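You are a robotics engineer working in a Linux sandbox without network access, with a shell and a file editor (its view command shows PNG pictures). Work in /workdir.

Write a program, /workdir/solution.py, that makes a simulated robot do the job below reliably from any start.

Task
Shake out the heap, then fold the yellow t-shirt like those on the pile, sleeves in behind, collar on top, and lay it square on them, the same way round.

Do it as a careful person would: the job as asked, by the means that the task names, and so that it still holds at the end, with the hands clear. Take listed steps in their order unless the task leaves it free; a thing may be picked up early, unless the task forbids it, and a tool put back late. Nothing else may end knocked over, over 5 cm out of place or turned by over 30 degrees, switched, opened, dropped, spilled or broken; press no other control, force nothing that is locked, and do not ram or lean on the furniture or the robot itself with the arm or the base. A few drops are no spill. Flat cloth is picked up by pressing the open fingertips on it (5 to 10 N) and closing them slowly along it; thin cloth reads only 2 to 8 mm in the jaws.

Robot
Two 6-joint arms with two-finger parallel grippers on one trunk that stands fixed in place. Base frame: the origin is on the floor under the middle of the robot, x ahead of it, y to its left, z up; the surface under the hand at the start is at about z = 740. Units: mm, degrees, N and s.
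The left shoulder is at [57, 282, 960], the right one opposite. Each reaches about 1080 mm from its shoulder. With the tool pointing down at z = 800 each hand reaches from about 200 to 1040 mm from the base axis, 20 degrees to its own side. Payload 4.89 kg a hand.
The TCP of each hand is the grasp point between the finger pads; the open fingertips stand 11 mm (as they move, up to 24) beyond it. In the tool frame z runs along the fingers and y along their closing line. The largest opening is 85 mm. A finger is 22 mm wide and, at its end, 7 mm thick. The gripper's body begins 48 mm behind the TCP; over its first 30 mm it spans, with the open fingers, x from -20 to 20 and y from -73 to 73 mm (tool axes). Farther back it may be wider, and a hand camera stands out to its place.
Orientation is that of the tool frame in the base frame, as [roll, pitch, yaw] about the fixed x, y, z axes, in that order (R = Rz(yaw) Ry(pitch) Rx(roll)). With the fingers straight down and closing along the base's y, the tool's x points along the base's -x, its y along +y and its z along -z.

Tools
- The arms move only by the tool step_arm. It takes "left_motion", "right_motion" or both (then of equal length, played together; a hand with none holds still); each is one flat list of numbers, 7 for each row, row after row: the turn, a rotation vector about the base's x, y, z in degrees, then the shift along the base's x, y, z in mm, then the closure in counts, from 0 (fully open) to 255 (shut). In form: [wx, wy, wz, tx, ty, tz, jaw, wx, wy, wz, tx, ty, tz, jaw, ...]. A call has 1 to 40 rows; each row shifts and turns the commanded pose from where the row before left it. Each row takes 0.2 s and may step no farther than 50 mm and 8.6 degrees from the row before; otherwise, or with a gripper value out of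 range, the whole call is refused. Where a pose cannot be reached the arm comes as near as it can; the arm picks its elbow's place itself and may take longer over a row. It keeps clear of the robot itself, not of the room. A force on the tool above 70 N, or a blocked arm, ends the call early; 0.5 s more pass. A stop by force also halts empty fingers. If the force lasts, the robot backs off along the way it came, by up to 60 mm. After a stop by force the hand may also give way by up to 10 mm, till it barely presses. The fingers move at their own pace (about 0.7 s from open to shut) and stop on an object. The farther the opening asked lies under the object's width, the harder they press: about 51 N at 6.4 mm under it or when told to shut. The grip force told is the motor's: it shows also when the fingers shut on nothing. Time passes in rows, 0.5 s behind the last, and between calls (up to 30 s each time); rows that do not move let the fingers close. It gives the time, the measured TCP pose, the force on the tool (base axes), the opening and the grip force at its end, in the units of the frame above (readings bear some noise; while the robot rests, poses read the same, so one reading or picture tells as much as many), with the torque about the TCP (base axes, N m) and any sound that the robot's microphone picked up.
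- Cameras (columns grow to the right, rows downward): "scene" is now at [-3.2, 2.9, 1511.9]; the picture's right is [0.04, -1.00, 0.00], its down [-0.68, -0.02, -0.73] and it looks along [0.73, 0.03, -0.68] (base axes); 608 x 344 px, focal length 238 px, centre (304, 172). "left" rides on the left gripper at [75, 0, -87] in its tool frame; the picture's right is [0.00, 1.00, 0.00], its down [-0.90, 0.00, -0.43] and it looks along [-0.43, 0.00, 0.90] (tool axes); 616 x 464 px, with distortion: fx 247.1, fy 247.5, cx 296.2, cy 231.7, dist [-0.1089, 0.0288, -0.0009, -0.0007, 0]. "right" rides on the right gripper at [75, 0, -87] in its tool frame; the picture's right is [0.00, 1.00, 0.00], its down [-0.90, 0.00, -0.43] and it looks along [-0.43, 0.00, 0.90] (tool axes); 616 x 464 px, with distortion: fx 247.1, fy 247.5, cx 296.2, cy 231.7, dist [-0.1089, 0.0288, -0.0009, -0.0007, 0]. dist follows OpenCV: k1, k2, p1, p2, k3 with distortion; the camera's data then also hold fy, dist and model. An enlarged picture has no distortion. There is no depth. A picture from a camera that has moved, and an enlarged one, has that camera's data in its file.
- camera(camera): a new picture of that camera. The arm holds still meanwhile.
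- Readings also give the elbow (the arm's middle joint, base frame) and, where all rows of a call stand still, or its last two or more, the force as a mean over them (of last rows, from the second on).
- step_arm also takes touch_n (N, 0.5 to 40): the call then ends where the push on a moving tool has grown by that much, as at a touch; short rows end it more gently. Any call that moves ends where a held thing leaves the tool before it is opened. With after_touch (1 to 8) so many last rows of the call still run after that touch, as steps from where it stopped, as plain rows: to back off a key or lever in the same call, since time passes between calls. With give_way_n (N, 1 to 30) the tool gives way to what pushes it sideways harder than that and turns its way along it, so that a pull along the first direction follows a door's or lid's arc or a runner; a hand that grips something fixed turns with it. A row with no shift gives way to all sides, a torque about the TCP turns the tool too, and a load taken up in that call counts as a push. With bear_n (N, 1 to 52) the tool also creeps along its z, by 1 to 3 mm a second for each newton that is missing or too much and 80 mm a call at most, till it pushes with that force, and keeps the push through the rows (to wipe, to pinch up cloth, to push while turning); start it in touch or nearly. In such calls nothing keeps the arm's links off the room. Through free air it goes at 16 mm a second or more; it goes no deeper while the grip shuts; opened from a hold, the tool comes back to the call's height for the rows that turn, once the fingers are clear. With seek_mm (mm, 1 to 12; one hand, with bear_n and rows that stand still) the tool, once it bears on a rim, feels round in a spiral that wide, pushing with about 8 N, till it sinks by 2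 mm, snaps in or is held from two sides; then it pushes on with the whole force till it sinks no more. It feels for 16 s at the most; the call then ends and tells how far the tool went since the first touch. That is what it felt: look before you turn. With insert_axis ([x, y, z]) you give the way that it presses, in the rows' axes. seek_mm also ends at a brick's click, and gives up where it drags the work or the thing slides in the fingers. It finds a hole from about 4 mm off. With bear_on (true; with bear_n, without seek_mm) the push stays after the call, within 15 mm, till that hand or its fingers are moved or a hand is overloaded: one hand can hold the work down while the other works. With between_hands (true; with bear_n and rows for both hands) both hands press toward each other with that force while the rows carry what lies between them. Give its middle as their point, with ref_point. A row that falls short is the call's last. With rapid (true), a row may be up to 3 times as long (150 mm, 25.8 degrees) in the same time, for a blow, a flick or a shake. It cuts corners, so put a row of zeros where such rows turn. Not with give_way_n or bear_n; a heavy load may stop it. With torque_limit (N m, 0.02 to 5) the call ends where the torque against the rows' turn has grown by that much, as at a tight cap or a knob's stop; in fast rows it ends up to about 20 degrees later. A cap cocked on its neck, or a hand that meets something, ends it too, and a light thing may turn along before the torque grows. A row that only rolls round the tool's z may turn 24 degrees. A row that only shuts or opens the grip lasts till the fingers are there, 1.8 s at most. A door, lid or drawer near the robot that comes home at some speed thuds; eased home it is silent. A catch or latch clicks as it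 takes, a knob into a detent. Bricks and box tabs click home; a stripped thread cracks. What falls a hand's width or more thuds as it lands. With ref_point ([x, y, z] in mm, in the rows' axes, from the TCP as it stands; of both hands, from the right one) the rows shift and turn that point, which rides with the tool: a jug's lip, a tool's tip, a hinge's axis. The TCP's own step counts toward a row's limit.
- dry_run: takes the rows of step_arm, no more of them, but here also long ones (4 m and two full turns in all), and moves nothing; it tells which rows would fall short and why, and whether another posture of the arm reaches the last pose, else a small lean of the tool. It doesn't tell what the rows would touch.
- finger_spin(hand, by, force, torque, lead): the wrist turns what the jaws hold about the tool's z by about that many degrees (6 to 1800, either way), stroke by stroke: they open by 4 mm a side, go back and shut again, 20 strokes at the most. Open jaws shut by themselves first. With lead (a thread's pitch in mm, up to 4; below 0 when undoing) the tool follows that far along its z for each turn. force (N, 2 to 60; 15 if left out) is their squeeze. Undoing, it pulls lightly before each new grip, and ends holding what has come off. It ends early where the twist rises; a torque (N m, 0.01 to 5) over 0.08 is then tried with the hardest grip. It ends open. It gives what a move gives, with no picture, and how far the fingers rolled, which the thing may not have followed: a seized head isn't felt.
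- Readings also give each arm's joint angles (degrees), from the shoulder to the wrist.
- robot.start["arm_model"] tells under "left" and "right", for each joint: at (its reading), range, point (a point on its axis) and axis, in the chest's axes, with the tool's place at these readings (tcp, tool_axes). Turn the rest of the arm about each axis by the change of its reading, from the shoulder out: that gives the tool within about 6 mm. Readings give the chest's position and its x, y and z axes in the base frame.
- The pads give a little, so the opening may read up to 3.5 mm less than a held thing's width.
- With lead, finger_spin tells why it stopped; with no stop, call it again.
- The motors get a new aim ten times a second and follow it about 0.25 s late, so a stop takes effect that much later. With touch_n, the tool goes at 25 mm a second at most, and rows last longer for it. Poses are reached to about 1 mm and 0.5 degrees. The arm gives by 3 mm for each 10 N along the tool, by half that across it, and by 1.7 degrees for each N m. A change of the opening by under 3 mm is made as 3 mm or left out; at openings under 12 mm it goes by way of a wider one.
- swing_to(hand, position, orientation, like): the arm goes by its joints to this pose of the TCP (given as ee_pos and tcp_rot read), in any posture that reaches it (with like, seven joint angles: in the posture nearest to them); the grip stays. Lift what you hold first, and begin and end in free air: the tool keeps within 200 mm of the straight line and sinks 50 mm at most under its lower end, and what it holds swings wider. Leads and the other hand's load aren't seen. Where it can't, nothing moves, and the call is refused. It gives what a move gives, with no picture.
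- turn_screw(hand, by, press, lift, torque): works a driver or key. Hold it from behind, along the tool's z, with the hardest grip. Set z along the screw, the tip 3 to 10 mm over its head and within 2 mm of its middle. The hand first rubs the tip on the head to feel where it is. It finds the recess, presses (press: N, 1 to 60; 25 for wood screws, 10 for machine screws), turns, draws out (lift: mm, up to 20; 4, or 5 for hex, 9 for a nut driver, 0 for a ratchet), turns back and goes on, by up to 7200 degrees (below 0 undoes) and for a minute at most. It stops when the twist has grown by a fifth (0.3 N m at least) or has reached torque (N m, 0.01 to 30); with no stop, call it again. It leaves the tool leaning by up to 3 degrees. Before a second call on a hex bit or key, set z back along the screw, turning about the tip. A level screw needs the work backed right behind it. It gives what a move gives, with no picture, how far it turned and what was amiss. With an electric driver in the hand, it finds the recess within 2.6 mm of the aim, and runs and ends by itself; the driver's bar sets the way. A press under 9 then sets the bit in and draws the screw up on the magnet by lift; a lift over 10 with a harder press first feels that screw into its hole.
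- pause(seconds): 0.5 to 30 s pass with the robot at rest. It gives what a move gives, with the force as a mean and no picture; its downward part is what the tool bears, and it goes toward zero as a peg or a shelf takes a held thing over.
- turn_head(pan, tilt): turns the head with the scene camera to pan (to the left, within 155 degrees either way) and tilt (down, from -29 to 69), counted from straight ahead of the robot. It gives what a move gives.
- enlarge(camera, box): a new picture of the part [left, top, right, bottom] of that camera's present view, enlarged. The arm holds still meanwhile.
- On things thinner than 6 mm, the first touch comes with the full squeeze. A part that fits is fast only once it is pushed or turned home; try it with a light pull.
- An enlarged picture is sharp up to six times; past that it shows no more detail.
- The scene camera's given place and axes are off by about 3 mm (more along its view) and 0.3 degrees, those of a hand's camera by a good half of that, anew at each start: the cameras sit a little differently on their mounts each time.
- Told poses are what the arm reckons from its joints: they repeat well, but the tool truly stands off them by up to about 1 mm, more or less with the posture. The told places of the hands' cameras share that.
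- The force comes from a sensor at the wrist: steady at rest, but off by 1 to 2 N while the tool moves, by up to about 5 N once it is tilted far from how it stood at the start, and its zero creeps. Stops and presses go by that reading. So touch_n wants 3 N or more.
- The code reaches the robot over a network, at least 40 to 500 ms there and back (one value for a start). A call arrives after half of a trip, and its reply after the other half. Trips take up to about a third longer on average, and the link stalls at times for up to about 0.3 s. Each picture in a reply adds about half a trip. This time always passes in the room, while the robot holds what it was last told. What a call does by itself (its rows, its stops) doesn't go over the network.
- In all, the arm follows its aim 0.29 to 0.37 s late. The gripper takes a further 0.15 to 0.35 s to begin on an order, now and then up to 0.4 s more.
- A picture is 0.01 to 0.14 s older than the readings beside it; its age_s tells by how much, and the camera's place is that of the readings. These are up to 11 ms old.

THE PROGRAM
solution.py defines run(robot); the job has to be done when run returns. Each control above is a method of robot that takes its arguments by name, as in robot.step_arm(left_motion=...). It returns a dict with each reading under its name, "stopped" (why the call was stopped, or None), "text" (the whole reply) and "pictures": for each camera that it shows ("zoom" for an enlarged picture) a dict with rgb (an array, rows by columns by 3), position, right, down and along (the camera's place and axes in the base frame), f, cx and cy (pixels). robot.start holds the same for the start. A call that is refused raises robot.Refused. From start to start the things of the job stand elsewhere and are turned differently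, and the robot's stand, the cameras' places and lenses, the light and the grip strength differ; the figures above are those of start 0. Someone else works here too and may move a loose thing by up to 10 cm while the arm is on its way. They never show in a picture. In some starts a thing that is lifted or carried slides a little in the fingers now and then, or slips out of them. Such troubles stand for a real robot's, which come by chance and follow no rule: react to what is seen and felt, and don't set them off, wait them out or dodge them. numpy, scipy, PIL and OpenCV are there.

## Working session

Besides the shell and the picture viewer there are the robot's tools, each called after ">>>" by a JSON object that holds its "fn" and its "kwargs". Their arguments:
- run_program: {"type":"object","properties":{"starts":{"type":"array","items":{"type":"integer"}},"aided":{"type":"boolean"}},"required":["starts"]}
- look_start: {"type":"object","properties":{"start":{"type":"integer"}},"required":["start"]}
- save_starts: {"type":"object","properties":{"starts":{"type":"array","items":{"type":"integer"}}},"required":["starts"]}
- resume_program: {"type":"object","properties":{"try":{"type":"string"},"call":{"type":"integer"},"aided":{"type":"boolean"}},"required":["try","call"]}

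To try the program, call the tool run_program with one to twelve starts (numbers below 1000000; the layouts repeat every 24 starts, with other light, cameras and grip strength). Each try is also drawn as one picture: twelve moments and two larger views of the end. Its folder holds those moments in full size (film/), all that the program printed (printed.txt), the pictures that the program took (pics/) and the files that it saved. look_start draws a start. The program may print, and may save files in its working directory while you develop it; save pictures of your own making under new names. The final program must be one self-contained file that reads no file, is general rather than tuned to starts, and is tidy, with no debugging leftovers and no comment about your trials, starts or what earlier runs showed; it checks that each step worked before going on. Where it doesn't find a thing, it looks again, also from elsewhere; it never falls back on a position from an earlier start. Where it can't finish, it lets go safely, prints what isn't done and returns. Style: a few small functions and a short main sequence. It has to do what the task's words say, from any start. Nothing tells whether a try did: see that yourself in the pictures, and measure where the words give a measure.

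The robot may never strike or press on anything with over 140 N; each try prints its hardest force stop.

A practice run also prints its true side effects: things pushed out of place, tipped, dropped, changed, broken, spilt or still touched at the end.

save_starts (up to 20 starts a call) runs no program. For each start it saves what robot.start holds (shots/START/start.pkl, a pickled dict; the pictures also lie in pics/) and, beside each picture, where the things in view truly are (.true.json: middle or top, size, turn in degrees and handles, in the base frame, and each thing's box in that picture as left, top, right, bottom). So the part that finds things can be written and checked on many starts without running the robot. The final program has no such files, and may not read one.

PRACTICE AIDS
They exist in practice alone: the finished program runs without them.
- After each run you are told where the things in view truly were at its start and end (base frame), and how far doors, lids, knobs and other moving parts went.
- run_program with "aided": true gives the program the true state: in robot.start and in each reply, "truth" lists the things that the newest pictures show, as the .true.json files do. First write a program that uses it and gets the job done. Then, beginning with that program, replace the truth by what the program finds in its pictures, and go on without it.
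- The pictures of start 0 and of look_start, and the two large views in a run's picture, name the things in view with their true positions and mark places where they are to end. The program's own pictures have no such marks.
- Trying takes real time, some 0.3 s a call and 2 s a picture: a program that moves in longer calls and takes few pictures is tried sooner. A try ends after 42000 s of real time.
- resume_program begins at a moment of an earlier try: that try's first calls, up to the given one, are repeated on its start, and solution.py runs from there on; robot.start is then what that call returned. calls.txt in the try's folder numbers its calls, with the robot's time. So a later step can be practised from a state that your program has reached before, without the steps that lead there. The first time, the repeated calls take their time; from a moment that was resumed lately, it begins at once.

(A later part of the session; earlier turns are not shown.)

```bash
cd /workdir; ls runs/010_start17 runs/010_start17/pics; cut -c1-330 runs/010_start17/log.txt
```

```text
runs/010_start17:
calls.txt
film
film.png
log.txt
pics
printed.txt
solution.py

runs/010_start17/pics:
000_left.json
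000_left.png
000_right.json
000_right.png
000_scene.json
000_scene.png
002_zoom.json
002_zoom.png
003_zoom.json
003_zoom.png
005_left.json
005_left.png
010_zoom.json
010_zoom.png
013_right.json
013_right.png
025_zoom.json
025_zoom.png
027_left.json
027_left.png
028_right.json
028_right.png
034_zoom.json
034_zoom.png
039_zoom.json
039_zoom.png
041_left.json
041_left.png
042_right.json
042_right.png
050_zoom.json
050_zoom.png
052_right.json
052_right.png
053_left.json
053_left.png
061_zoom.json
061_zoom.png
063_left.json
063_left.png
064_right.json
064_right.png
073_right.json
073_right.png
078_zoom.json
078_zoom.png
081_left.json
081_left.png
082_right.json
082_right.png
088_zoom.json
088_zoom.png
090_zoom.json
090_zoom.png
094_zoom.json
094_zoom.png
096_right.json
096_right.png
17 {'twist': 1, 's1': (50, 0), 's2': 0, 'lmax': 20, 'deep': 24, 'ptilt': 10, 'bag': 1, 'ftilt': 45, 'stroke': 0}
  TRUTH  ABCD [[704, 9, 743], [762, 29, 742], [780, -43, 741], [732, 144, 742]] N [808, 51, 742] c [757, 24, 762] open 0.22 top 805.0 corners [[645, 24, 755], [745, -71, 757], [867, 38, 750], [721, 147, 745]] 
park[3] t=1.4 w=4 | l [430, 470, 1000, 0, 0, 0, 85] d[-0.7, 0.4, -0.3] F[0.4, 0.0, -0.5] gap 85.1 gf 0.1 | r [430, -470, 1000, 0, 0, 0, 85] d[0.4, 0.8, -0.4] F[-0.1, -0.2, -0.5] gap 85.1 gf 0.1
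  TRUTH  ABCD [[704, 9, 743], [762, 29, 742], [780, -43, 741], [732, 144, 742]] N [808, 51, 742] c [757, 24, 762] open 0.22 top 805.0 corners [[645, 24, 755], [745, -71, 757], [867, 38, 750], [721, 147, 745]] 
{'centre': array([ 730., -284.]), 'a': array([ 1.0000000e+00, -1.2246468e-16]), 'length': 220.0, 'width': 176.0, 'filled': [np.int64(604), np.int64(731)]}
  TRUTH heap ABCD [[704, 9, 743], [762, 29, 742], [780, -43, 741], [732, 144, 742]] N [808, 51, 742] c [757, 24, 762] open 0.22 top 805.0 corners [[645, 24, 755], [745, -71, 757], [867, 38, 750], [721, 147, 745]] 
over[4] t=3.7 w=12 | l [737, 144, 840, 4, 0, 0, 28] d[0.6, -0.8, -0.9] F[0.0, -0.6, -0.5] gap 28.3 gf 0.1
  corner left [736. 148.] [722. 148.] -86 -81
down[3] t=5.2 w=27 | l [722, 144, 741, 7, 0, 0, 28] d[-0.2, 0.4, 1.4] F[-0.4, -0.1, 0.9] gap 28.3 gf 0.1
close[3] t=7.2 w=85 | l [724, 130, 742, 7, 0, 0, 0] d[0.9, 0.1, -0.1] F[-0.3, 0.1, 4.8] gap 1.7 gf 51.6
drag[9] t=9.7 w=164 | l [657, 453, 775, 7, 0, 0, 0] d[-1.3, 0.3, -2.4] F[0.2, -0.8, -0.3] gap 1.7 gf 51.9
  TRUTH dragged ABCD [[660, 208, 743], [729, 217, 741], [752, 78, 749], [664, 458, 766]] N [775, 251, 742] c [692, 263, 757] open 0.37 top 797.0 corners [[574, 224, 753], [745, 71, 747], [816, 145, 745], [664, 458, 766]] 
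over[6] t=11.9 w=221 | r [753, 80, 840, 7, 0, 0, 36] d[-1.3, 0.4, 0.6] F[-0.4, 0.0, -0.4] gap 36.1 gf 0.0
  corner right [754.  72.] [746.  71.] 97 90
down[3] t=13.4 w=255 | r [746, 79, 741, 0, 0, 0, 36] d[0.8, -0.5, 0.4] F[0.2, -0.3, 0.0] gap 36.1 gf 0.1
close[3] t=14.8 w=285 | r [746, 97, 741, 0, 0, 0, 0] d[1.3, -0.9, 0.3] F[-0.3, -2.6, 7.6] gap 2.0 gf 51.6
rise[14] t=18.3 w=374 | l [620, 261, 1190, -90, 0, 0, 0] d[0.0, 0.6, -0.8] F[-0.2, 0.1, -1.0] gap 1.1 gf 51.8 | r [620, -169, 1190, 90, 0, 0, 0] d[-1.3, 0.8, -3.4] F[0.5, 0.0, -0.9] gap 2.0 gf 51.5
stretch[9] t=21.2 w=433 | l [620, 346, 1190, -90, 0, 0, 0] d[0.2, -39.4, -0.7] F[0.1, -2.8, -0.4] gap 1.1 gf 51.7 | r [620, -254, 1190, 90, 0, 0, 0] d[-0.0, 40.2, -1.4] F[0.8, 2.4, -0.1] gap 2.0 gf 51.9
    stopped in row 6 (right hand): the force on the tool changed by as much as was asked; the commanded pose now lies on the row's line, as far along as the tool got ["stopped in row 6 (right hand): the force on the tool changed by as much as was asked; the commanded pose now lies on the row's line, as far along as the tool got"
half 252.18717069943426
shake[6] t=24.1 w=491 | l [620, 298, 1170, -90, 0, 0, 0] d[-0.3, -0.4, 1.1] F[0.3, -1.5, 0.0] gap 1.1 gf 51.1 | r [620, -206, 1170, 90, 0, 0, 0] d[-1.1, -0.6, -0.5] F[0.0, 1.6, -0.1] gap 2.0 gf 52.1
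lay[14] t=27.7 w=569 | l [415, 298, 754, -90, 0, 0, 0] d[0.4, -0.2, -0.1] F[0.4, -0.9, 0.1] gap 1.1 gf 52.0 | r [415, -206, 754, 90, 0, 0, 0] d[1.0, 0.5, 0.5] F[0.8, 0.8, -0.4] gap 2.0 gf 51.8
open[1] t=29.2 w=598 | l [415, 298, 754, -90, 0, 0, 24] d[-0.1, 0.1, 0.5] F[0.3, 0.2, 0.0] gap 24.4 gf 0.1 | r [416, -206, 755, 90, 0, 0, 24] d[0.5, -0.7, 0.2] F[0.1, 0.0, -0.7] gap 24.1 gf 0.1
away[6] t=31.1 w=614 | l [430, 470, 1000, 0, 0, 0, 24] d[0.3, 0.4, -0.4] F[0.5, 0.2, -0.3] gap 24.4 gf 0.1 | r [430, -470, 1000, 0, 0, 0, 24] d[-0.3, 1.2, -0.5] F[0.1, 0.3, -0.3] gap 24.1 gf 0.0
  TRUTH laid ABCD [[703, 189, 742], [718, -122, 744], [423, -212, 768], [394, 255, 755]] N [493, 20, 746] c [507, 18, 745] open 0.75 top 768.0 corners [[380, 257, 749], [407, -224, 757], [718, -122, 744], [703, 189, 742]] 
{'a': array([0.99793795, 0.06418607]), 'l': array([-0.06418607,  0.99793795]), 'mid': np.float64(-13.143386703964339), 'width': np.float64(320.0797429297937), 'end': np.float64(722.0653900749687), 'length': np.float64(327.1845693813391), 'fill': np.float64(0.9526019960090009)}
over[5] t=33.4 w=621 | l [710, 177, 840, -86, 0, 0, 32] d[-1.1, 0.6, -0.1] F[-0.4, -0.5, 0.3] gap 32.5 gf 0.1 | r [724, -111, 840, 94, 0, 0, 32] d[-0.9, -0.1, 0.4] F[-0.3, -0.3, 0.8] gap 31.9 gf 0.0
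  match left [-8.  2.] 0.012
  match right [-10.   2.] 0.017
down[3] t=35.2 w=634 | l [702, 179, 741, -86, 0, 0, 32] d[1.3, -0.1, 0.6] F[0.0, -0.3, 1.9] gap 32.5 gf 0.2 | r [714, -109, 741, 94, 0, 0, 32] d[1.0, -0.3, 0.3] F[0.1, -0.1, 1.5] gap 31.9 gf 0.0
close[3] t=37.1 w=675 | l [686, 178, 742, -86, 0, 0, 0] d[0.7, -0.1, 0.5] F[1.6, -0.3, 6.7] gap 1.7 gf 51.9 | r [698, -110, 741, 94, 0, 0, 0] d[1.0, -0.7, 0.4] F[2.3, -0.3, 6.1] gap 1.7 gf 52.5
rise[11] t=40.3 w=735 | l [388, 193, 1095, -90, 0, 0, 0] d[-1.2, 0.1, -3.1] F[0.0, -0.4, -0.4] gap 1.7 gf 52.1 | r [388, -101, 1095, 90, 0, 0, 0] d[-1.6, 0.3, -3.6] F[0.7, 0.0, -0.3] gap 1.7 gf 51.8
  TRUTH hem up ABCD [[386, 203, 1091], [387, -112, 1094], [418, -156, 743], [391, 213, 741]] N [343, 48, 742] c [388, 36, 875] open 0.2 top 1101.0 corners [[331, 200, 744], [373, -152, 749], [430, -157, 763], [401, 210, 747]] 
lay[12] t=43.7 w=797 | l [785, 193, 749, -90, -30, 0, 0] d[0.0, -0.1, -0.4] F[-1.5, -1.0, -1.4] gap 1.7 gf 51.4 | r [785, -101, 749, 90, -30, 0, 0] d[0.9, -0.5, 0.6] F[-0.5, -0.7, -1.0] gap 1.7 gf 52.1
open[1] t=45.2 w=818 | l [785, 193, 753, -90, -30, 0, 24] d[0.1, 0.7, 0.4] F[-0.5, -0.6, -1.0] gap 23.5 gf 0.0 | r [786, -102, 753, 90, -30, 0, 24] d[0.1, 0.4, -1.0] F[-0.3, -0.3, -1.7] gap 23.5 gf 0.0
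away[7] t=47.5 w=829 | l [430, 470, 1000, 0, 0, 0, 24] d[-0.1, -0.5, -0.6] F[-0.3, 0.2, -0.2] gap 23.5 gf 0.0 | r [430, -470, 1000, 0, 0, 0, 24] d[-0.7, 0.8, -0.3] F[-0.8, 0.1, -0.1] gap 23.5 gf 0.2
  TRUTH flat ABCD [[789, 203, 742], [789, -113, 748], [484, -171, 741], [494, 226, 741]] N [367, 42, 742] c [566, 39, 745] open 0.92 top 770.0 corners [[435, 230, 751], [433, -151, 753], [789, -113, 748], [789, 203, 742]] 
{'a': array([ 1.00000000e+00, -2.74431764e-17]), 'l': array([2.74431764e-17, 1.00000000e+00]), 'mid': np.float64(42.00000000000002), 'width': np.float64(318.36734693877554), 'end': np.float64(793.0), 'length': np.float64(441.0), 'fill': np.float64(0.9409053497942387)}
over[7] t=50.1 w=836 | l [773, 196, 840, 0, 0, 0, 32] d[-0.3, -0.3, -0.4] F[0.4, 0.4, -0.4] gap 31.6 gf 0.0 | r [463, 236, 840, 0, 0, 0, 32] d[-0.0, -0.9, 0.2] F[0.3, 0.2, -0.2] gap 31.6 gf 0.1
  match left [ 2. -2.] 0.006
  match right [ 2. -4.] 0.011
down[3] t=51.9 w=853 | l [775, 194, 741, 0, 0, 0, 32] d[0.1, 0.1, 1.0] F[0.2, -0.3, 1.0] gap 31.6 gf 0.1 | r [465, 232, 741, 0, 0, 0, 32] d[0.9, 0.5, 2.7] F[-1.7, -0.7, 7.4] gap 31.9 gf 1.2
close[3] t=53.2 w=890 | l [775, 178, 742, 0, 0, 0, 0] d[0.9, 0.7, 0.2] F[0.1, 1.4, 5.5] gap 2.0 gf 51.9 | r [465, 216, 744, 0, 0, 0, 0] d[-0.1, 1.1, 0.7] F[0.5, 2.3, 6.3] gap 2.8 gf 51.4
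fold[8] t=55.5 w=954 | l [776, 85, 752, 0, 0, 50, 0] d[0.1, -0.7, -2.2] F[-2.4, 0.9, 1.0] gap 2.0 gf 52.1 | r [465, 43, 752, 0, 0, 50, 0] d[-1.5, -1.9, -1.3] F[0.4, 0.5, 5.7] gap 2.8 gf 51.9
open[1] t=57.1 w=995 | l [776, 84, 756, 0, 0, 50, 24] d[-0.5, 0.5, -0.3] F[-2.1, 0.9, 0.4] gap 24.1 gf 0.0 | r [463, 41, 757, 0, 0, 50, 24] d[0.7, 0.2, -1.5] F[0.5, 0.6, 4.6] gap 23.5 gf 0.1
away[7] t=59.6 w=1027 | l [430, 470, 1000, 0, 0, 0, 24] d[-0.1, -1.3, -0.9] F[0.1, -0.6, 0.0] gap 24.1 gf 0.1 | r [430, -470, 1000, 0, 0, 0, 24] d[0.2, 0.5, -0.4] F[0.4, 0.1, 0.7] gap 24.1 gf 0.0
  TRUTH side ABCD [[791, 69, 751], [788, -113, 748], [484, -171, 741], [490, 54, 769]] N [367, 41, 742] c [566, 11, 746] open 0.71 top 771.0 corners [[374, 117, 743], [433, -151, 751], [788, -113, 748], [798, 124, 745]] 
{'a': array([0.99999911, 0.001336  ]), 'l': array([-0.001336  ,  0.99999911]), 'mid': np.float64(3.038077285824393), 'width': np.float64(248.98520440601234), 'end': np.float64(796.9678152652299), 'length': np.float64(444.9868333898703), 'fill': np.float64(0.95264)}
over[6] t=62.2 w=1033 | l [777, -114, 840, 0, 0, 0, 32] d[-0.7, 0.3, 0.3] F[0.0, 0.4, -0.3] gap 31.9 gf 0.0 | r [475, -166, 840, 0, 0, 0, 32] d[-0.3, -0.3, -0.1] F[1.1, 0.0, 0.2] gap 31.9 gf 0.1
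  match right [2. 2.] 0.006
  match left [-2.  2.] 0.006
down[3] t=64.4 w=1056 | l [775, -112, 741, 0, 0, 0, 32] d[0.7, 0.8, 0.4] F[0.2, -0.7, 2.1] gap 31.9 gf 0.5 | r [477, -164, 741, 0, 0, 0, 32] d[0.6, 0.6, 0.9] F[-0.2, -0.9, 4.2] gap 31.9 gf 0.5
close[3] t=65.8 w=1091 | l [775, -96, 741, 0, 0, 0, 0] d[0.4, -1.6, 0.8] F[-0.4, -2.4, 5.9] gap 2.0 gf 52.1 | r [477, -148, 742, 0, 0, 0, 0] d[0.6, -0.5, 0.5] F[0.2, -2.4, 6.6] gap 2.5 gf 52.6
fold[8] t=68.1 w=1157 | l [775, -12, 756, 0, 0, -50, 0] d[-0.8, 1.7, -3.0] F[1.6, -1.2, -0.7] gap 2.0 gf 51.8 | r [477, 40, 756, 0, 0, -50, 0] d[-1.2, 0.2, -1.2] F[0.2, -1.1, 1.5] gap 2.5 gf 51.3
open[1] t=69.6 w=1197 | l [775, -11, 759, 0, 0, -50, 24] d[0.5, -0.6, -0.3] F[1.6, -0.7, -0.9] gap 24.1 gf 0.0 | r [476, 40, 761, 0, 0, -50, 24] d[0.3, -0.3, -0.8] F[1.5, -1.5, 1.9] gap 24.4 gf 0.1
away[7] t=71.9 w=1224 | l [430, 470, 1000, 0, 0, 0, 24] d[-0.0, -0.1, 0.3] F[0.4, 0.2, 0.1] gap 24.1 gf 0.0 | r [430, -470, 1000, 0, 0, 0, 24] d[-1.3, 1.3, 0.5] F[-0.4, 0.9, 0.2] gap 24.4 gf 0.0
  TRUTH side ABCD [[791, 69, 750], [787, -3, 752], [492, 33, 776], [485, 69, 763]] N [368, 48, 742] c [566, 39, 748] open 0.53 top 785.0 corners [[374, 124, 743], [375, -39, 749], [790, -59, 742], [798, 124, 745]] 
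{'a': array([ 0.99996241, -0.00867098]), 'l': array([0.00867098, 0.99996241]), 'mid': np.float64(42.56257739243401), 'width': np.float64(187.86908342511362), 'end': np.float64(796.6999629572518), 'length': np.float64(444.7305378760438), 'fill': np.float64(0.9631526797274618)}
over[5] t=74.1 w=1231 | l [792, 100, 840, -90, 0, 0, 36] d[0.3, 0.6, -0.1] F[0.5, -0.5, 0.1] gap 36.1 gf 0.1 | r [788, -28, 840, 90, 0, 0, 36] d[0.8, -0.4, -1.4] F[0.3, 0.0, -0.7] gap 36.4 gf 0.0
  match left [-4.  0.] 0.013
  match right [-2.  2.] 0.015
down[3] t=76.0 w=1245 | l [788, 100, 743, -90, 0, 0, 36] d[0.3, -0.1, 0.4] F[-0.1, -0.1, 1.8] gap 36.1 gf 0.1 | r [786, -26, 743, 90, 0, 0, 36] d[1.0, -0.0, 0.9] F[-0.2, -0.6, 0.5] gap 36.4 gf 0.3
close[3] t=77.9 w=1291 | l [770, 100, 743, -90, 0, 0, 0] d[1.0, -0.4, 0.4] F[2.3, -0.8, 7.5] gap 2.8 gf 52.0 | r [768, -26, 744, 90, 0, 0, 0] d[-0.1, 0.0, -0.4] F[0.9, 0.1, 4.9] gap 3.1 gf 51.1
fold[16] t=81.9 w=1389 | l [386, 103, 760, -90, 50, 0, 0] d[-1.1, 0.5, -2.7] F[0.8, -0.6, 1.0] gap 2.8 gf 52.1 | r [386, -23, 760, 90, 50, 0, 0] d[-0.1, -1.0, -1.5] F[2.6, 0.9, 4.1] gap 3.1 gf 51.7
open[1] t=83.4 w=1422 | l [385, 103, 765, -90, 50, 0, 28] d[-0.2, 0.1, -0.7] F[1.0, -0.5, 0.4] gap 28.0 gf 0.1 | r [386, -24, 766, 90, 50, 0, 28] d[0.4, 0.1, -0.5] F[1.5, 0.7, 3.9] gap 28.0 gf 0.1
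away[7] t=85.7 w=1456 | l [430, 470, 1000, 0, 0, 0, 28] d[-1.7, -0.4, 0.8] F[-0.4, -0.2, -0.3] gap 28.0 gf 0.1 | r [430, -470, 1000, 0, 0, 0, 28] d[-0.5, 0.3, 0.3] F[0.3, 0.4, -0.4] gap 28.0 gf 0.0
above[4] t=88.1 w=1463 | r [730, -254, 1040, 90, 0, 0, 0] d[0.4, -1.1, -0.7] F[0.5, -0.7, 0.8] gap 0.0 gf 41.3
feel[3] t=90.5 w=1471 | r [680, -284, 802, 90, 0, 0, 0] d[0.2, 1.1, 0.3] F[0.7, -0.3, -0.3] gap 0.0 gf 41.2
touch[6] t=92.5 w=1480 | r [680, -283, 750, 90, 0, 0, 0] d[0.1, -0.2, 30.6] F[0.7, 0.2, -0.3] gap 0.0 gf 41.1
    stopped in row 4 (right hand): the force on the tool changed by as much as was asked; the commanded pose now lies on the row's line, as far along as the tool got ["stopped in row 4 (right hand): the force on the tool changed by as much as was asked; the commanded pose now lies on the row's line, as far along as the tool got"
back[5] t=94.2 w=1487 | r [430, -470, 1000, 0, 0, 0, 0] d[-0.3, 0.7, -0.5] F[-0.2, -0.3, -0.9] gap 0.0 gf 41.5
40.510036554081154 {'centre': array([ 741.00775146, -283.73553467]), 'a': array([ 0.99956775, -0.02939906]), 'length': 215.31863403320312, 'width': 176.27670288085938, 'filled': [np.int64(557), np.int64(807)]} {'name': 'folded green t-shirt', 'centre': [742.0, -287.0, 771.0], 'size': [189.0, 229.0, 21.0], 'yaw': -92.0, 'tilt': 0
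  TRUTH half ABCD [[367, 73, 745], [366, -2, 746], [471, 30, 768], [474, 72, 763]] N [367, 48, 742] c [475, 40, 754] open 0.26 top 779.0 corners [[365, 125, 757], [367, -48, 758], [568, -54, 762], [567, 128, 755]] 
{'a': array([ 0.99999455, -0.00330209]), 'l': array([0.00330209, 0.99999455]), 'mid': np.float64(41.63431704697832), 'width': np.float64(184.06629292800412), 'end': np.float64(574.6333873081967), 'length': np.float64(230.6418669502629), 'fill': np.float64(0.9593585417260506)}
packet 226.6418887579344 184.06629292800412
over[4] t=96.0 w=1492 | l [360, 106, 840, -90, 10, 0, 34] d[-0.4, 0.2, 0.4] F[0.5, 0.1, 0.5] gap 33.9 gf 0.0 | r [371, -26, 840, 90, 10, 0, 34] d[0.2, -0.8, 0.5] F[1.0, -0.3, 0.5] gap 33.9 gf 0.0
  match left [ 4. -2.] 0.013
  match right [2. 4.] 0.018
down[3] t=97.8 w=1509 | l [364, 104, 750, -90, 10, 0, 34] d[0.3, 0.2, -0.4] F[0.3, -0.3, 0.7] gap 33.9 gf 0.2 | r [373, -22, 750, 90, 10, 0, 34] d[-0.1, 0.3, 0.5] F[0.9, 0.8, 1.7] gap 33.9 gf 0.1
close[3] t=99.2 w=1544 | l [381, 104, 747, -90, 10, 0, 0] d[0.3, 0.1, 0.7] F[-1.8, 0.4, 7.3] gap 2.8 gf 52.1 | r [390, -22, 748, 90, 10, 0, 0] d[0.3, 0.2, -0.0] F[-0.4, 0.2, 3.4] gap 3.1 gf 51.4
delta 0 Lg 192.29442579133178
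lift[14] t=102.9 w=1635 | l [585, -214, 993, -92, 0, 0, 0] d[-1.1, -0.2, -3.1] F[-0.1, 0.0, -0.5] gap 2.8 gf 52.1 | r [581, -344, 993, 88, 0, 0, 0] d[-0.4, -0.8, -1.4] F[0.5, 0.0, -0.3] gap 3.1 gf 51.7
jiggle[4] t=104.6 w=1674 | l [585, -214, 993, -92, 0, 0, 0] d[0.4, 0.7, 0.2] F[0.1, -0.2, -1.1] gap 2.8 gf 51.7 | r [581, -344, 993, 88, 0, 0, 0] d[0.2, 0.3, 0.1] F[0.5, -0.3, 0.0] gap 3.1 gf 51.9
  TRUTH carried ABCD [[554, -230, 994], [580, -325, 1000], [530, -248, 766], [563, -216, 765]] N [469, -154, 742] c [558, -255, 814] open 0.25 top 1011.0 corners [[411, -220, 745], [574, -371, 978], [647, -220, 790], [536, -106, 746]] 
lay[12] t=108.0 w=1786 | l [822, -221, 795, -92, -45, 1, 0] d[-0.0, 0.3, 0.2] F[0.5, -0.5, 0.8] gap 2.8 gf 51.6 | r [818, -351, 795, 88, -45, 1, 0] d[-0.3, 0.2, 0.2] F[-1.6, -0.6, -1.7] gap 3.1 gf 51.7
  TRUTH down ABCD [[812, -239, 815], [821, -333, 802], [554, -261, 767], [574, -219, 765]] N [465, -196, 742] c [632, -261, 769] open 0.46 top 817.0 corners [[434, -278, 745], [823, -374, 800], [825, -201, 792], [474, -144, 742]] 
open[1] t=109.7 w=1829 | l [822, -221, 798, -92, -45, 1, 24] d[0.3, -0.9, 0.4] F[1.5, -0.7, 0.3] gap 23.5 gf 0.0 | r [818, -351, 799, 88, -45, 1, 24] d[-0.1, -0.5, -0.0] F[-0.8, -0.8, -2.2] gap 24.4 gf 0.1
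away[9] t=113.3 w=1858 | l [430, 470, 1000, 0, 0, 0, 24] d[1.5, 0.2, 0.0] F[-0.4, -0.1, -0.3] gap 23.5 gf 0.1 | r [430, -470, 1000, 0, 0, 0, 24] d[0.8, -0.4, -0.7] F[1.2, 0.0, 1.1] gap 24.4 gf 0.1
  TRUTH end ABCD [[829, -259, 793], [831, -334, 792], [554, -261, 767], [574, -219, 765]] N [465, -196, 742] c [632, -261, 769] open 0.47 top 814.0 corners [[434, -279, 745], [833, -376, 794], [840, -197, 791], [474, -144, 742]] 
above[4] t=115.0 w=1864 | r [741, -254, 1040, 90, 0, 0, 0] d[-0.1, 1.0, -0.5] F[0.8, 0.3, 0.4] gap 0.0 gf 38.8
```

View /workdir/runs/010_start17/film.png

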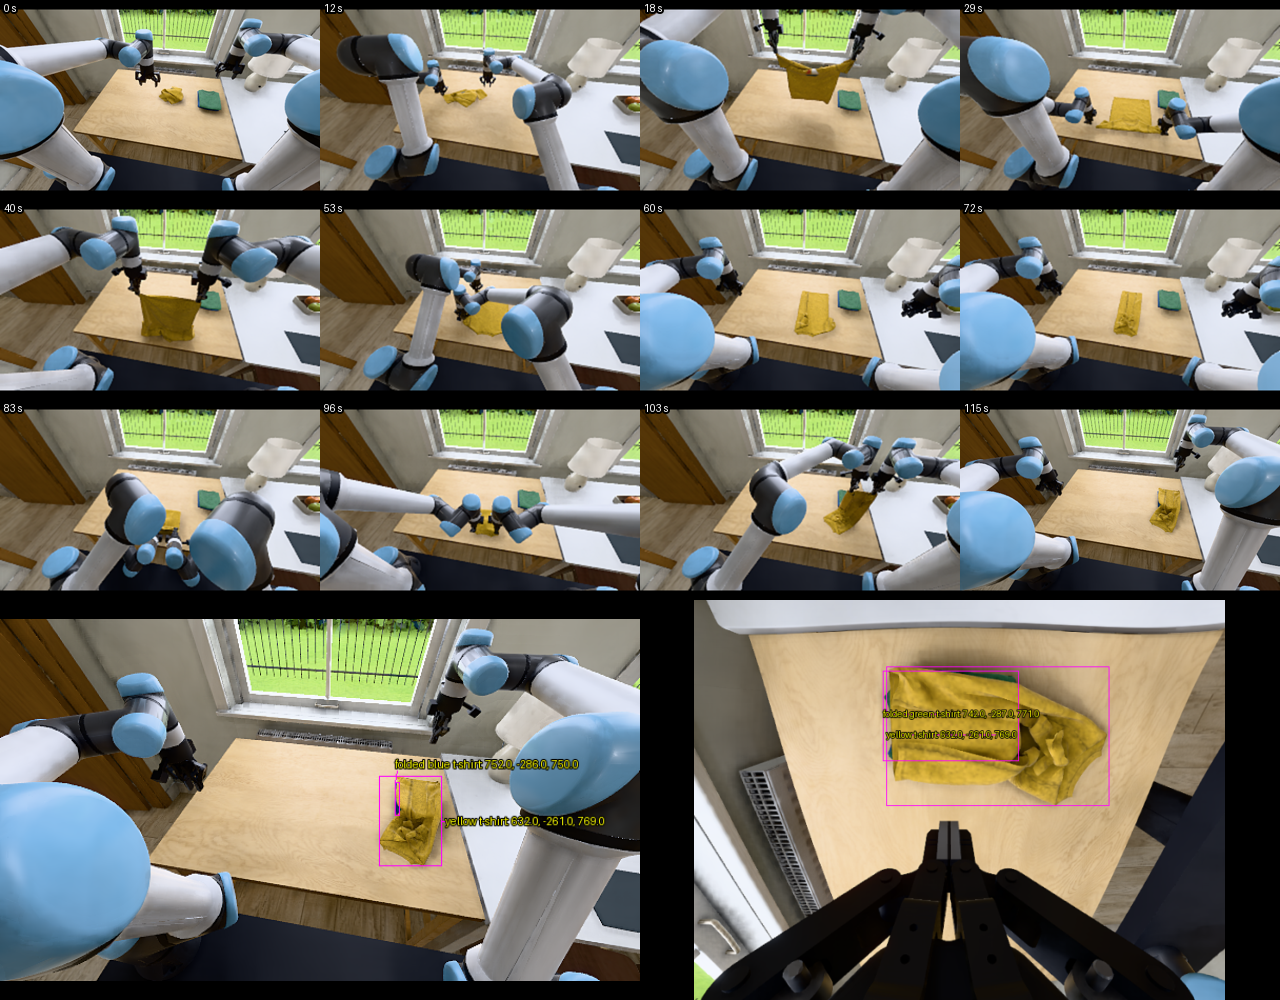

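```bash
cd /workdir; cat dev/sheet.py; for s in 12 14 23 10 20; do echo == $s; head -1 runs/010_start$s/log.txt; grep -E "^close|TRUTH (laid|flat|sleeves|half|carried|end)|^delta|^packet|^fold" runs/010_start$s/log.txt | sed -E 's/corners.*//' | cut -c1-250; done
```

```text
import sys, glob, cv2, numpy as np, os
# usage: sheet.py out cols width files...
out, cols, W = sys.argv[1], int(sys.argv[2]), int(sys.argv[3])
ims=[]
for f in sys.argv[4:]:
    im=cv2.imread(f); h,w=im.shape[:2]
    ims.append((f,im))
H=int(W*max(min(im.shape[0]/im.shape[1],1.0) for f,im in ims))
T=[]
for f,im in ims:
    s=min(W/im.shape[1],H/im.shape[0]); im=cv2.resize(im,None,fx=s,fy=s,interpolation=cv2.INTER_AREA if s<1 else cv2.INTER_CUBIC)
    t=np.zeros((H,W,3),np.uint8); t[:im.shape[0],:im.shape[1]]=im[:H,:W]
    p=f.split('/'); lab=(p[1].split('_start')[-1] if len(p)>2 else '')+' '+os.path.basename(f)[:-4]
    cv2.putText(t,lab,(3,14),0,0.5,(0,0,0),3); cv2.putText(t,lab,(3,14),0,0.5,(255,255,255),1); T.append(t)
while len(T)%cols: T.append(np.zeros((H,W,3),np.uint8))
cv2.imwrite(out,np.vstack([np.hstack(T[i:i+cols]) for i in range(0,len(T),cols)]))
== 12
12 {'twist': 0, 's1': (15, 0), 's2': 0, 'lmax': 0, 'deep': 30, 'ptilt': 10, 'bag': 0, 'ftilt': 45, 'stroke': 1}
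close[3] t=6.7 w=81 | l [717, 132, 742, 36, 0, 0, 0] d[-0.7, -0.1, -0.7] F[-1.0, 0.9, 5.7] gap 2.0 gf 59.1
close[3] t=14.5 w=295 | r [729, 121, 742, 33, 0, 0, 0] d[0.5, -0.2, 0.8] F[1.6, -1.5, 5.7] gap 2.0 gf 58.7
  TRUTH laid ABCD [[697, 262, 743], [716, -54, 749], [424, -158, 746], [411, 326, 751]] N [496, 84, 746] c [504, 88, 745] open 0.75 top 764.0 
close[3] t=36.9 w=691 | l [680, 250, 741, -86, 0, 0, 0] d[-0.0, -0.1, 0.4] F[1.3, 0.2, 4.6] gap 1.5 gf 58.8 | r [700, -42, 742, 94, 0, 0, 0] d[0.7, 0.2, 0.4] F[2.9, 0.1, 6.6] gap 1.5 gf 59.6
  TRUTH flat ABCD [[790, 261, 743], [784, -55, 747], [454, -141, 749], [462, 344, 749]] N [370, 101, 742] c [568, 99, 743] open 0.98 top 755.0 
close[3] t=55.8 w=958 | l [777, 237, 741, -1, 0, 0, 0] d[0.7, 0.4, 0.1] F[0.4, 1.3, 5.1] gap 2.0 gf 58.9 | r [473, 328, 742, -1, 0, 0, 0] d[-0.4, 0.5, 0.4] F[1.5, 0.7, 6.3] gap 2.0 gf 58.7
fold[10] t=58.7 w=1036 | l [777, 142, 752, -1, 1, 50, 0] d[-1.5, -0.9, -2.5] F[1.5, -0.4, -0.7] gap 2.0 gf 58.7 | r [469, 55, 752, -1, 1, 50, 0] d[0.4, -0.8, -2.9] F[-0.8, 0.5, 0.5] gap 2.0 gf 58.8
close[3] t=69.4 w=1163 | l [778, -38, 741, 0, 0, 0, 0] d[0.2, -1.1, 0.3] F[-0.2, -2.3, 5.8] gap 2.4 gf 59.0 | r [467, -126, 742, 0, 0, 0, 0] d[0.3, -0.2, 0.9] F[0.9, -2.2, 6.9] gap 2.0 gf 58.9
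fold[10] t=72.5 w=1237 | l [779, 65, 756, 0, 0, -50, 0] d[-0.1, -19.3, 26.5] F[-1.0, -1.6, 2.3] gap 2.4 gf 58.4 | r [470, 155, 756, 0, 0, -50, 0] d[-0.6, -61.7, 77.5] F[0.2, 0.8, -0.2] gap 2.0 gf 58.6
close[7] t=80.2 w=1291 | l [778, 162, 815, -32, -1, -24, 0] d[7.7, -57.7, -0.7] F[-0.7, -0.8, 1.1] gap 36.4 gf 0.0 | r [772, 36, 827, 36, -1, -22, 0] d[-167.7, 36.7, 0.0] F[0.4, 0.8, 0.7] gap 36.0 gf 0.1
fold[18] t=83.9 w=1306 | l [394, 100, 760, -32, 50, 1, 0] d[71.4, 1.0, 89.9] F[1.6, -0.6, 0.4] gap 0.0 gf 41.8 | r [222, 69, 760, 35, 50, 1, 0] d[53.5, 1.2, 76.9] F[-0.9, 1.5, 0.2] gap 0.0 gf 46.9
  TRUTH half ABCD [[795, 138, 750], [792, 54, 750], [448, 93, 771], [464, 50, 753]] N [371, 96, 742] c [570, 96, 747] open 0.55 top 776.0 
packet 321.36422603915605 188.9341690072655
close[3] t=100.9 w=1401 | l [394, 161, 747, -89, 10, 0, 0] d[-0.0, 0.4, -1.7] F[0.2, -0.1, 0.0] gap 0.0 gf 47.2 | r [397, 31, 747, 91, 10, 0, 0] d[0.2, 0.5, -1.3] F[0.0, 0.0, 2.4] gap 2.4 gf 58.7
== 14
14 {'twist': 1, 's1': (5, 50), 's2': 0, 'lmax': 0, 'deep': 30, 'ptilt': 0, 'bag': 1, 'ftilt': 30, 'stroke': 1}
close[3] t=9.6 w=108 | l [665, 131, 741, 26, 0, 0, 0] d[0.3, 1.0, 0.3] F[-0.6, 2.0, 5.9] gap 1.9 gf 47.8
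close[3] t=20.0 w=386 | r [681, 121, 741, 16, 0, 0, 0] d[0.1, 0.2, 0.4] F[0.1, -1.0, 4.8] gap 2.3 gf 47.8
  TRUTH laid ABCD [[714, 260, 742], [695, -54, 750], [416, -126, 755], [423, 343, 755]] N [502, 112, 746] c [504, 112, 745] open 0.74 top 764.0 
close[3] t=47.0 w=882 | l [696, 247, 741, -93, 0, 0, 0] d[1.5, 0.5, 0.5] F[1.3, 0.6, 5.8] gap 1.5 gf 47.4 | r [678, -40, 742, 87, 0, 0, 0] d[0.7, -0.5, 0.1] F[2.0, -1.4, 5.9] gap 1.5 gf 48.6
  TRUTH flat ABCD [[793, 262, 744], [785, -56, 748], [453, -137, 750], [466, 346, 746]] N [372, 108, 742] c [570, 103, 743] open 0.98 top 758.0 
close[3] t=70.8 w=1214 | l [783, 236, 741, -1, 0, 0, 0] d[0.6, -0.2, 0.1] F[-0.5, 0.8, 6.0] gap 2.3 gf 47.2 | r [481, 334, 741, -1, 0, 0, 0] d[-0.3, 1.0, 0.5] F[-0.5, 1.9, 7.3] gap 1.9 gf 47.5
fold[10] t=73.8 w=1284 | l [781, 140, 752, -1, 1, 50, 0] d[-0.6, 0.3, -1.7] F[-0.9, 0.0, 0.2] gap 2.3 gf 47.5 | r [474, 62, 752, -1, 1, 50, 0] d[-0.6, -1.5, -3.1] F[0.7, -0.5, -0.5] gap 1.9 gf 48.0
close[3] t=88.8 w=1448 | l [776, -44, 741, -2, 0, 0, 0] d[0.2, -1.1, 0.4] F[0.0, 0.9, 5.5] gap 2.3 gf 47.6 | r [467, -120, 741, -2, 0, 0, 0] d[-0.1, -0.1, 0.3] F[-0.1, -1.1, 8.5] gap 1.9 gf 47.2
fold[12] t=91.7 w=1519 | l [781, 61, 756, -2, -2, -50, 0] d[-0.5, -20.4, 26.7] F[1.8, 1.2, 0.5] gap 2.3 gf 47.7 | r [478, 170, 756, -2, -2, -50, 0] d[-3.3, -85.0, 88.3] F[0.5, -0.1, -0.2] gap 1.9 gf 47.4
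close[3] t=102.7 w=1645 | l [778, 160, 743, -86, 0, 0, 0] d[-0.1, 0.3, 0.3] F[-0.6, 0.3, 5.1] gap 3.0 gf 47.6 | r [772, 37, 743, 94, 0, 0, 0] d[0.8, 0.6, 0.0] F[1.6, -0.1, 5.1] gap 3.0 gf 47.6
fold[16] t=107.0 w=1781 | l [384, 132, 760, -86, 50, 3, 0] d[-1.2, -0.3, -2.4] F[1.9, 1.1, 0.2] gap 3.0 gf 47.7 | r [392, 11, 760, 94, 50, 3, 0] d[-1.4, -0.8, -2.9] F[-1.6, 1.7, -0.6] gap 2.7 gf 47.8
  TRUTH half ABCD [[358, 111, 742], [373, 29, 750], [467, 90, 771], [460, 55, 748]] N [373, 108, 742] c [477, 93, 752] open 0.29 top 792.0 
packet 223.88397127395757 205.4903294138729
close[3] t=129.8 w=1974 | l [382, 153, 748, -87, 0, 0, 0] d[-0.2, 0.1, -1.4] F[-0.9, 0.0, 1.8] gap 3.0 gf 47.6 | r [398, 27, 747, 93, 0, 0, 0] d[-0.5, 0.7, 0.4] F[-1.7, -0.5, 5.3] gap 3.4 gf 47.7
delta 105 Lg 186.17292977605075
  TRUTH carried ABCD [[537, -142, 983], [570, -249, 986], [529, -155, 777], [496, -166, 748]] N [468, -65, 742] c [555, -167, 815] open 0.25 top 1010.0 
  TRUTH end ABCD [[913, -120, 742], [888, -299, 792], [615, -208, 777], [593, -235, 748]] N [518, -163, 742] c [702, -208, 764] open 0.55 top 811.0 
== 23
23 {'twist': 0, 's1': None, 's2': 1, 'lmax': 25, 'deep': 36, 'ptilt': 10, 'bag': 1, 'ftilt': 45, 'stroke': 1}
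close[3] t=7.4 w=96 | l [739, 34, 742, 34, 0, 0, 0] d[-0.0, 0.3, 0.4] F[0.1, 1.3, 7.2] gap 2.0 gf 52.1
close[3] t=15.4 w=320 | r [736, 23, 741, 15, 0, 0, 0] d[0.7, 0.5, 0.6] F[-0.8, 0.4, 6.0] gap 2.0 gf 52.2
  TRUTH laid ABCD [[711, 234, 742], [719, -79, 751], [425, -181, 756], [419, 311, 756]] N [496, 64, 746] c [511, 69, 745] open 0.75 top 768.0 
close[3] t=39.0 w=715 | l [694, 222, 742, -88, 0, 0, 0] d[0.4, -0.2, 0.5] F[-0.8, 0.2, 8.2] gap 2.0 gf 51.7 | r [704, -70, 742, 92, 0, 0, 0] d[0.2, 0.4, 0.6] F[0.0, -0.8, 6.8] gap 1.6 gf 52.4
  TRUTH flat ABCD [[790, 225, 742], [792, -94, 753], [498, -109, 741], [509, 223, 741]] N [370, 72, 742] c [570, 66, 745] open 0.92 top 773.0 
close[3] t=57.3 w=1003 | l [496, 226, 744, -2, 0, 0, 0] d[0.4, 0.3, 1.0] F[0.2, 3.0, 8.7] gap 3.2 gf 51.5 | r [475, -96, 744, -2, 0, 0, 0] d[0.7, 1.1, 1.3] F[-1.4, 2.2, 8.8] gap 4.0 gf 51.6
  TRUTH sleeves ABCD [[782, 224, 742], [777, -95, 753], [497, -129, 747], [506, 254, 741]] N [375, 66, 742] c [563, 63, 745] open 0.89 top 769.0 
close[3] t=70.9 w=1240 | l [768, 198, 742, -1, 0, 0, 0] d[-0.2, 1.1, 0.5] F[0.9, 0.2, 6.9] gap 2.4 gf 52.1 | r [498, 240, 745, -1, 0, 0, 0] d[-0.1, 0.8, 0.8] F[0.2, 2.7, 6.9] gap 2.4 gf 51.9
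fold[8] t=74.2 w=1335 | l [766, 107, 752, -1, 1, 50, 0] d[-0.7, -0.5, -2.8] F[1.2, 2.1, 1.3] gap 2.4 gf 50.9 | r [495, 72, 752, -1, 1, 50, 0] d[-0.4, -0.8, -4.2] F[-1.1, -2.3, -1.0] gap 2.4 gf 51.8
close[3] t=85.4 w=1479 | l [763, -78, 742, -1, 0, 0, 0] d[0.9, -0.5, 1.0] F[0.2, -1.4, 6.8] gap 2.0 gf 52.0 | r [483, -114, 744, -1, 0, 0, 0] d[0.2, -0.3, 1.4] F[-0.1, 0.7, 10.9] gap 4.0 gf 51.5
fold[8] t=88.6 w=1582 | l [767, 27, 756, -1, -1, -50, 0] d[-1.4, -0.7, -4.2] F[0.2, -0.9, 0.4] gap 2.0 gf 51.6 | r [487, 76, 756, -1, -1, -50, 0] d[-1.4, -0.1, -1.9] F[-1.1, 1.9, 7.7] gap 4.0 gf 52.0
close[3] t=101.4 w=1769 | l [762, 125, 744, -92, 0, 0, 0] d[1.2, -0.5, 1.1] F[1.1, 0.0, 6.4] gap 3.2 gf 52.0 | r [759, -1, 743, 88, 0, 0, 0] d[0.6, 0.4, 0.8] F[1.1, -0.3, 6.3] gap 3.2 gf 52.2
fold[16] t=106.2 w=1903 | l [385, 138, 760, -92, 50, -2, 0] d[-1.8, 0.1, -4.4] F[0.0, -0.7, 0.1] gap 3.2 gf 51.7 | r [378, 13, 760, 88, 50, -2, 0] d[-1.2, -0.8, -3.8] F[-2.1, 2.6, -0.2] gap 3.2 gf 51.8
  TRUTH half ABCD [[355, 117, 745], [354, 51, 745], [489, 74, 767], [477, 102, 762]] N [367, 71, 742] c [469, 74, 754] open 0.26 top 781.0 
packet 219.2324808846309 185.33946001314519
close[3] t=126.0 w=2073 | l [394, 142, 748, -92, 10, 0, 0] d[0.1, 0.4, -0.6] F[-0.9, -0.4, 3.6] gap 4.0 gf 51.6 | r [384, 14, 747, 88, 10, 0, 0] d[-0.0, 0.2, -0.2] F[-2.9, 0.7, 5.4] gap 4.4 gf 52.1
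delta 75 Lg 180.46478771015109
  TRUTH carried ABCD [[648, -130, 978], [632, -219, 988], [606, -149, 771], [610, -117, 764]] N [498, -83, 742] c [619, -155, 815] open 0.25 top 1006.0 
  TRUTH end ABCD [[968, -254, 808], [945, -326, 800], [692, -202, 774], [691, -169, 764]] N [574, -156, 742] c [754, -222, 768] open 0.51 top 808.0 
== 10
10 {'twist': 1, 's1': (25, 30), 's2': 1, 'lmax': 15, 'deep': 30, 'ptilt': 15, 'bag': 0, 'ftilt': 45, 'stroke': 0}
close[3] t=11.5 w=117 | l [693, -242, 742, -5, 0, 0, 0] d[0.7, 0.2, 0.2] F[-0.8, 1.4, 6.3] gap 1.9 gf 49.0
close[3] t=22.1 w=356 | r [727, -355, 742, 8, 0, 0, 0] d[0.6, -0.7, -0.3] F[-0.1, -2.1, 5.6] gap 1.9 gf 48.6
  TRUTH laid ABCD [[719, 167, 744], [704, -151, 750], [404, -221, 757], [417, 249, 755]] N [491, 17, 746] c [509, 18, 746] open 0.76 top 764.0 
close[3] t=47.8 w=744 | l [702, 152, 742, -94, 0, 0, 0] d[0.7, -0.3, 0.6] F[1.3, -0.2, 6.8] gap 1.6 gf 48.6 | r [688, -140, 741, 86, 0, 0, 0] d[0.9, 0.2, 0.4] F[0.6, -0.7, 6.0] gap 1.6 gf 48.8
  TRUTH flat ABCD [[791, 163, 742], [792, -160, 752], [449, -235, 746], [471, 241, 745]] N [373, 9, 742] c [569, 5, 743] open 0.98 top 757.0 
close[3] t=69.0 w=1048 | l [481, 234, 744, -2, 0, 0, 0] d[0.6, -0.1, -1.4] F[-0.5, 1.6, 3.1] gap 1.9 gf 48.7 | r [457, -220, 743, -2, 0, 0, 0] d[0.2, 0.7, -1.1] F[0.2, -1.0, 4.4] gap 1.9 gf 48.8
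  TRUTH sleeves ABCD [[783, 158, 745], [756, -162, 752], [428, -214, 749], [472, 268, 746]] N [375, 35, 742] c [553, 19, 744] open 0.92 top 767.0 
close[3] t=85.2 w=1267 | l [480, 257, 742, -6, 0, 0, 0] d[0.6, 0.4, 0.5] F[0.1, 1.8, 4.6] gap 1.9 gf 48.6 | r [764, 136, 741, -6, 0, 0, 0] d[0.9, 0.2, 0.2] F[-1.2, 1.6, 5.7] gap 2.4 gf 48.7
fold[10] t=88.3 w=1350 | l [451, -17, 752, -6, 6, 50, 0] d[-0.2, -0.5, -2.3] F[-1.5, -0.8, 1.6] gap 1.9 gf 48.8 | r [754, 42, 752, -6, 6, 50, 0] d[-0.7, -0.6, -3.1] F[-0.1, -0.2, 1.6] gap 2.4 gf 49.3
close[3] t=101.2 w=1505 | l [741, -137, 742, -7, 0, 0, 0] d[0.0, -0.9, 0.3] F[-0.8, -1.9, 5.0] gap 2.4 gf 49.0 | r [437, -202, 742, -7, 0, 0, 0] d[0.2, -0.5, 0.0] F[-0.7, -1.3, 8.3] gap 1.9 gf 48.4
fold[10] t=104.1 w=1570 | l [752, -48, 756, -7, -6, -50, 0] d[-1.4, -8.0, 15.7] F[-0.6, 0.5, 0.0] gap 2.4 gf 48.3 | r [472, 81, 756, -7, -6, -50, 0] d[-4.5, -31.8, 58.9] F[0.2, 0.6, -0.1] gap 1.9 gf 48.9
close[3] t=116.5 w=1708 | l [759, 53, 743, -104, 0, 0, 0] d[0.7, -0.4, 0.9] F[0.7, -0.1, 5.5] gap 3.2 gf 48.9 | r [737, -74, 743, 76, 0, 0, 0] d[0.5, 0.2, -0.4] F[-1.4, -0.4, 7.2] gap 6.8 gf 11.4
fold[16] t=120.7 w=1829 | l [406, 141, 760, -104, 49, -12, 0] d[1.6, -0.3, 3.8] F[-0.4, 1.0, -0.4] gap 3.2 gf 48.8 | r [373, 17, 760, 76, 49, -12, 0] d[-0.6, -0.8, -3.6] F[1.4, 2.1, 0.2] gap 6.5 gf 9.2
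  TRUTH half ABCD [[384, 132, 742], [350, 49, 742], [461, 73, 756], [434, -28, 749]] N [363, 29, 742] c [469, 35, 751] open 0.31 top 774.0 
packet 226.0148021782079 220.0117452743654
close[3] t=140.8 w=1992 | l [416, 119, 747, -102, 15, -3, 0] d[0.3, -0.6, -1.8] F[-2.0, 0.7, 6.0] gap 4.9 gf 48.8 | r [376, -14, 747, 78, 15, -3, 0] d[0.7, -0.4, -2.1] F[0.3, 1.0, 1.4] gap 2.4 gf 48.5
delta 125 Lg 176.0913058380633
  TRUTH carried ABCD [[363, -384, 970], [315, -508, 965], [382, -437, 881], [304, -428, 855]] N [328, -387, 922] c [361, -438, 876] open 0.16 top 1003.0 
  TRUTH end ABCD [[694, -468, 786], [635, -608, 812], [524, -479, 783], [470, -472, 776]] N [529, -416, 777] c [543, -499, 777] open 0.35 top 834.0 
== 20
20 {'twist': 0, 's1': (80, 0), 's2': 0, 'lmax': 5, 'deep': 30, 'ptilt': 10, 'bag': 0, 'ftilt': 45, 'stroke': 1}
close[3] t=9.9 w=91 | l [779, 48, 743, -10, 0, 0, 0] d[0.8, 1.1, -0.1] F[0.5, 1.6, 5.3] gap 2.0 gf 55.4
close[3] t=21.1 w=358 | r [794, -55, 742, 0, 0, 0, 0] d[0.4, 0.1, 0.1] F[-0.9, -0.4, 6.7] gap 2.4 gf 55.6
  TRUTH laid ABCD [[714, 164, 743], [709, -152, 750], [429, -235, 750], [424, 250, 755]] N [495, 9, 746] c [508, 8, 745] open 0.75 top 764.0 
close[3] t=48.0 w=766 | l [696, 151, 742, -91, 0, 0, 0] d[0.9, 0.5, 0.6] F[1.6, 0.1, 6.1] gap 2.0 gf 55.8 | r [694, -140, 742, 89, 0, 0, 0] d[0.5, -0.3, 0.1] F[1.1, -0.5, 5.5] gap 1.5 gf 55.9
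  TRUTH flat ABCD [[791, 166, 742], [786, -150, 749], [486, -181, 741], [464, 180, 741]] N [373, 11, 742] c [570, 7, 745] open 0.93 top 772.0 
close[3] t=70.0 w=1079 | l [487, 186, 743, -2, 0, 0, 0] d[0.4, 0.6, 0.8] F[-0.3, 2.5, 8.4] gap 3.2 gf 55.7 | r [785, 140, 743, -2, 0, 0, 0] d[-0.5, 1.1, -0.2] F[-0.1, 1.6, 5.3] gap 2.0 gf 55.9
fold[8] t=72.9 w=1169 | l [482, 14, 752, -2, 2, 50, 0] d[-0.8, -1.3, -3.2] F[-2.2, -1.0, 0.4] gap 3.2 gf 56.2 | r [781, 44, 752, -2, 2, 50, 0] d[0.1, -1.4, -3.0] F[-0.9, 1.1, -2.1] gap 2.0 gf 55.8
close[3] t=87.1 w=1361 | l [777, -136, 742, -2, 0, 0, 0] d[-0.4, -0.6, 0.3] F[0.0, 0.7, 5.5] gap 2.4 gf 55.7 | r [457, -172, 743, -2, 0, 0, 0] d[0.3, -1.4, 0.7] F[0.0, -3.2, 9.5] gap 2.8 gf 55.9
fold[8] t=90.1 w=1443 | l [780, -56, 756, -2, -2, -50, 0] d[0.6, 1.0, -2.8] F[0.1, 2.7, 1.6] gap 2.4 gf 55.4 | r [465, 9, 756, -2, -2, -50, 0] d[-0.8, 0.7, -2.5] F[0.4, -1.2, 2.3] gap 2.8 gf 56.2
close[3] t=103.3 w=1605 | l [776, 61, 743, -92, 0, 0, 0] d[1.6, 0.0, 0.9] F[1.9, -0.1, 6.3] gap 2.8 gf 56.2 | r [770, -67, 744, 88, 0, 0, 0] d[1.2, -0.2, -0.0] F[1.2, -0.1, 5.2] gap 2.8 gf 55.4
fold[16] t=107.8 w=1727 | l [393, 73, 760, -92, 50, -2, 0] d[-1.5, -0.5, -3.1] F[-0.8, -0.1, -1.2] gap 2.8 gf 56.0 | r [387, -55, 760, 88, 50, -2, 0] d[-1.4, -0.2, -2.2] F[0.6, 0.6, -0.8] gap 2.8 gf 55.7
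  TRUTH half ABCD [[376, 42, 744], [371, -34, 750], [484, -14, 772], [463, 49, 756]] N [375, 15, 742] c [481, 7, 753] open 0.27 top 781.0 
packet 225.4316176423393 188.00448843905656
close[3] t=130.9 w=1949 | l [403, 76, 747, -94, 10, -1, 0] d[0.7, -0.3, -0.6] F[-1.7, 0.0, 3.0] gap 3.2 gf 55.4 | r [392, -52, 746, 86, 10, -1, 0] d[0.8, 0.9, 1.2] F[-1.1, -0.4, 7.8] gap 4.8 gf 55.6
delta 210 Lg 186.13866922167358
  TRUTH carried ABCD [[558, -193, 994], [582, -285, 992], [518, -186, 776], [538, -123, 758]] N [446, -95, 742] c [553, -193, 816] open 0.28 top 1007.0 
  TRUTH end ABCD [[981, -191, 741], [1010, -365, 793], [732, -316, 774], [710, -251, 758]] N [618, -281, 742] c [808, -297, 766] open 0.53 top 807.0 
```

```bash
cd /workdir; for s in 12 17 14 23 10 20; do echo $s $(ls runs/010_start$s/pics | grep zoom.png | cut -c1-3); done
```

```text
12 002 003 010 025 034 039 050 061 079
17 002 003 010 025 034 039 050 061 078 088 090 094
14 002 003 011 026 035 041 053 064 082 092 094 098 103
23 002 003 010 025 038 050 061 072 090 100 102 106 111
10 002 003 011 026 035 040 053 064 076 093 102 104 108 112
20 002 003 011 026 035 040 052 064 083 091 094 097 102
```

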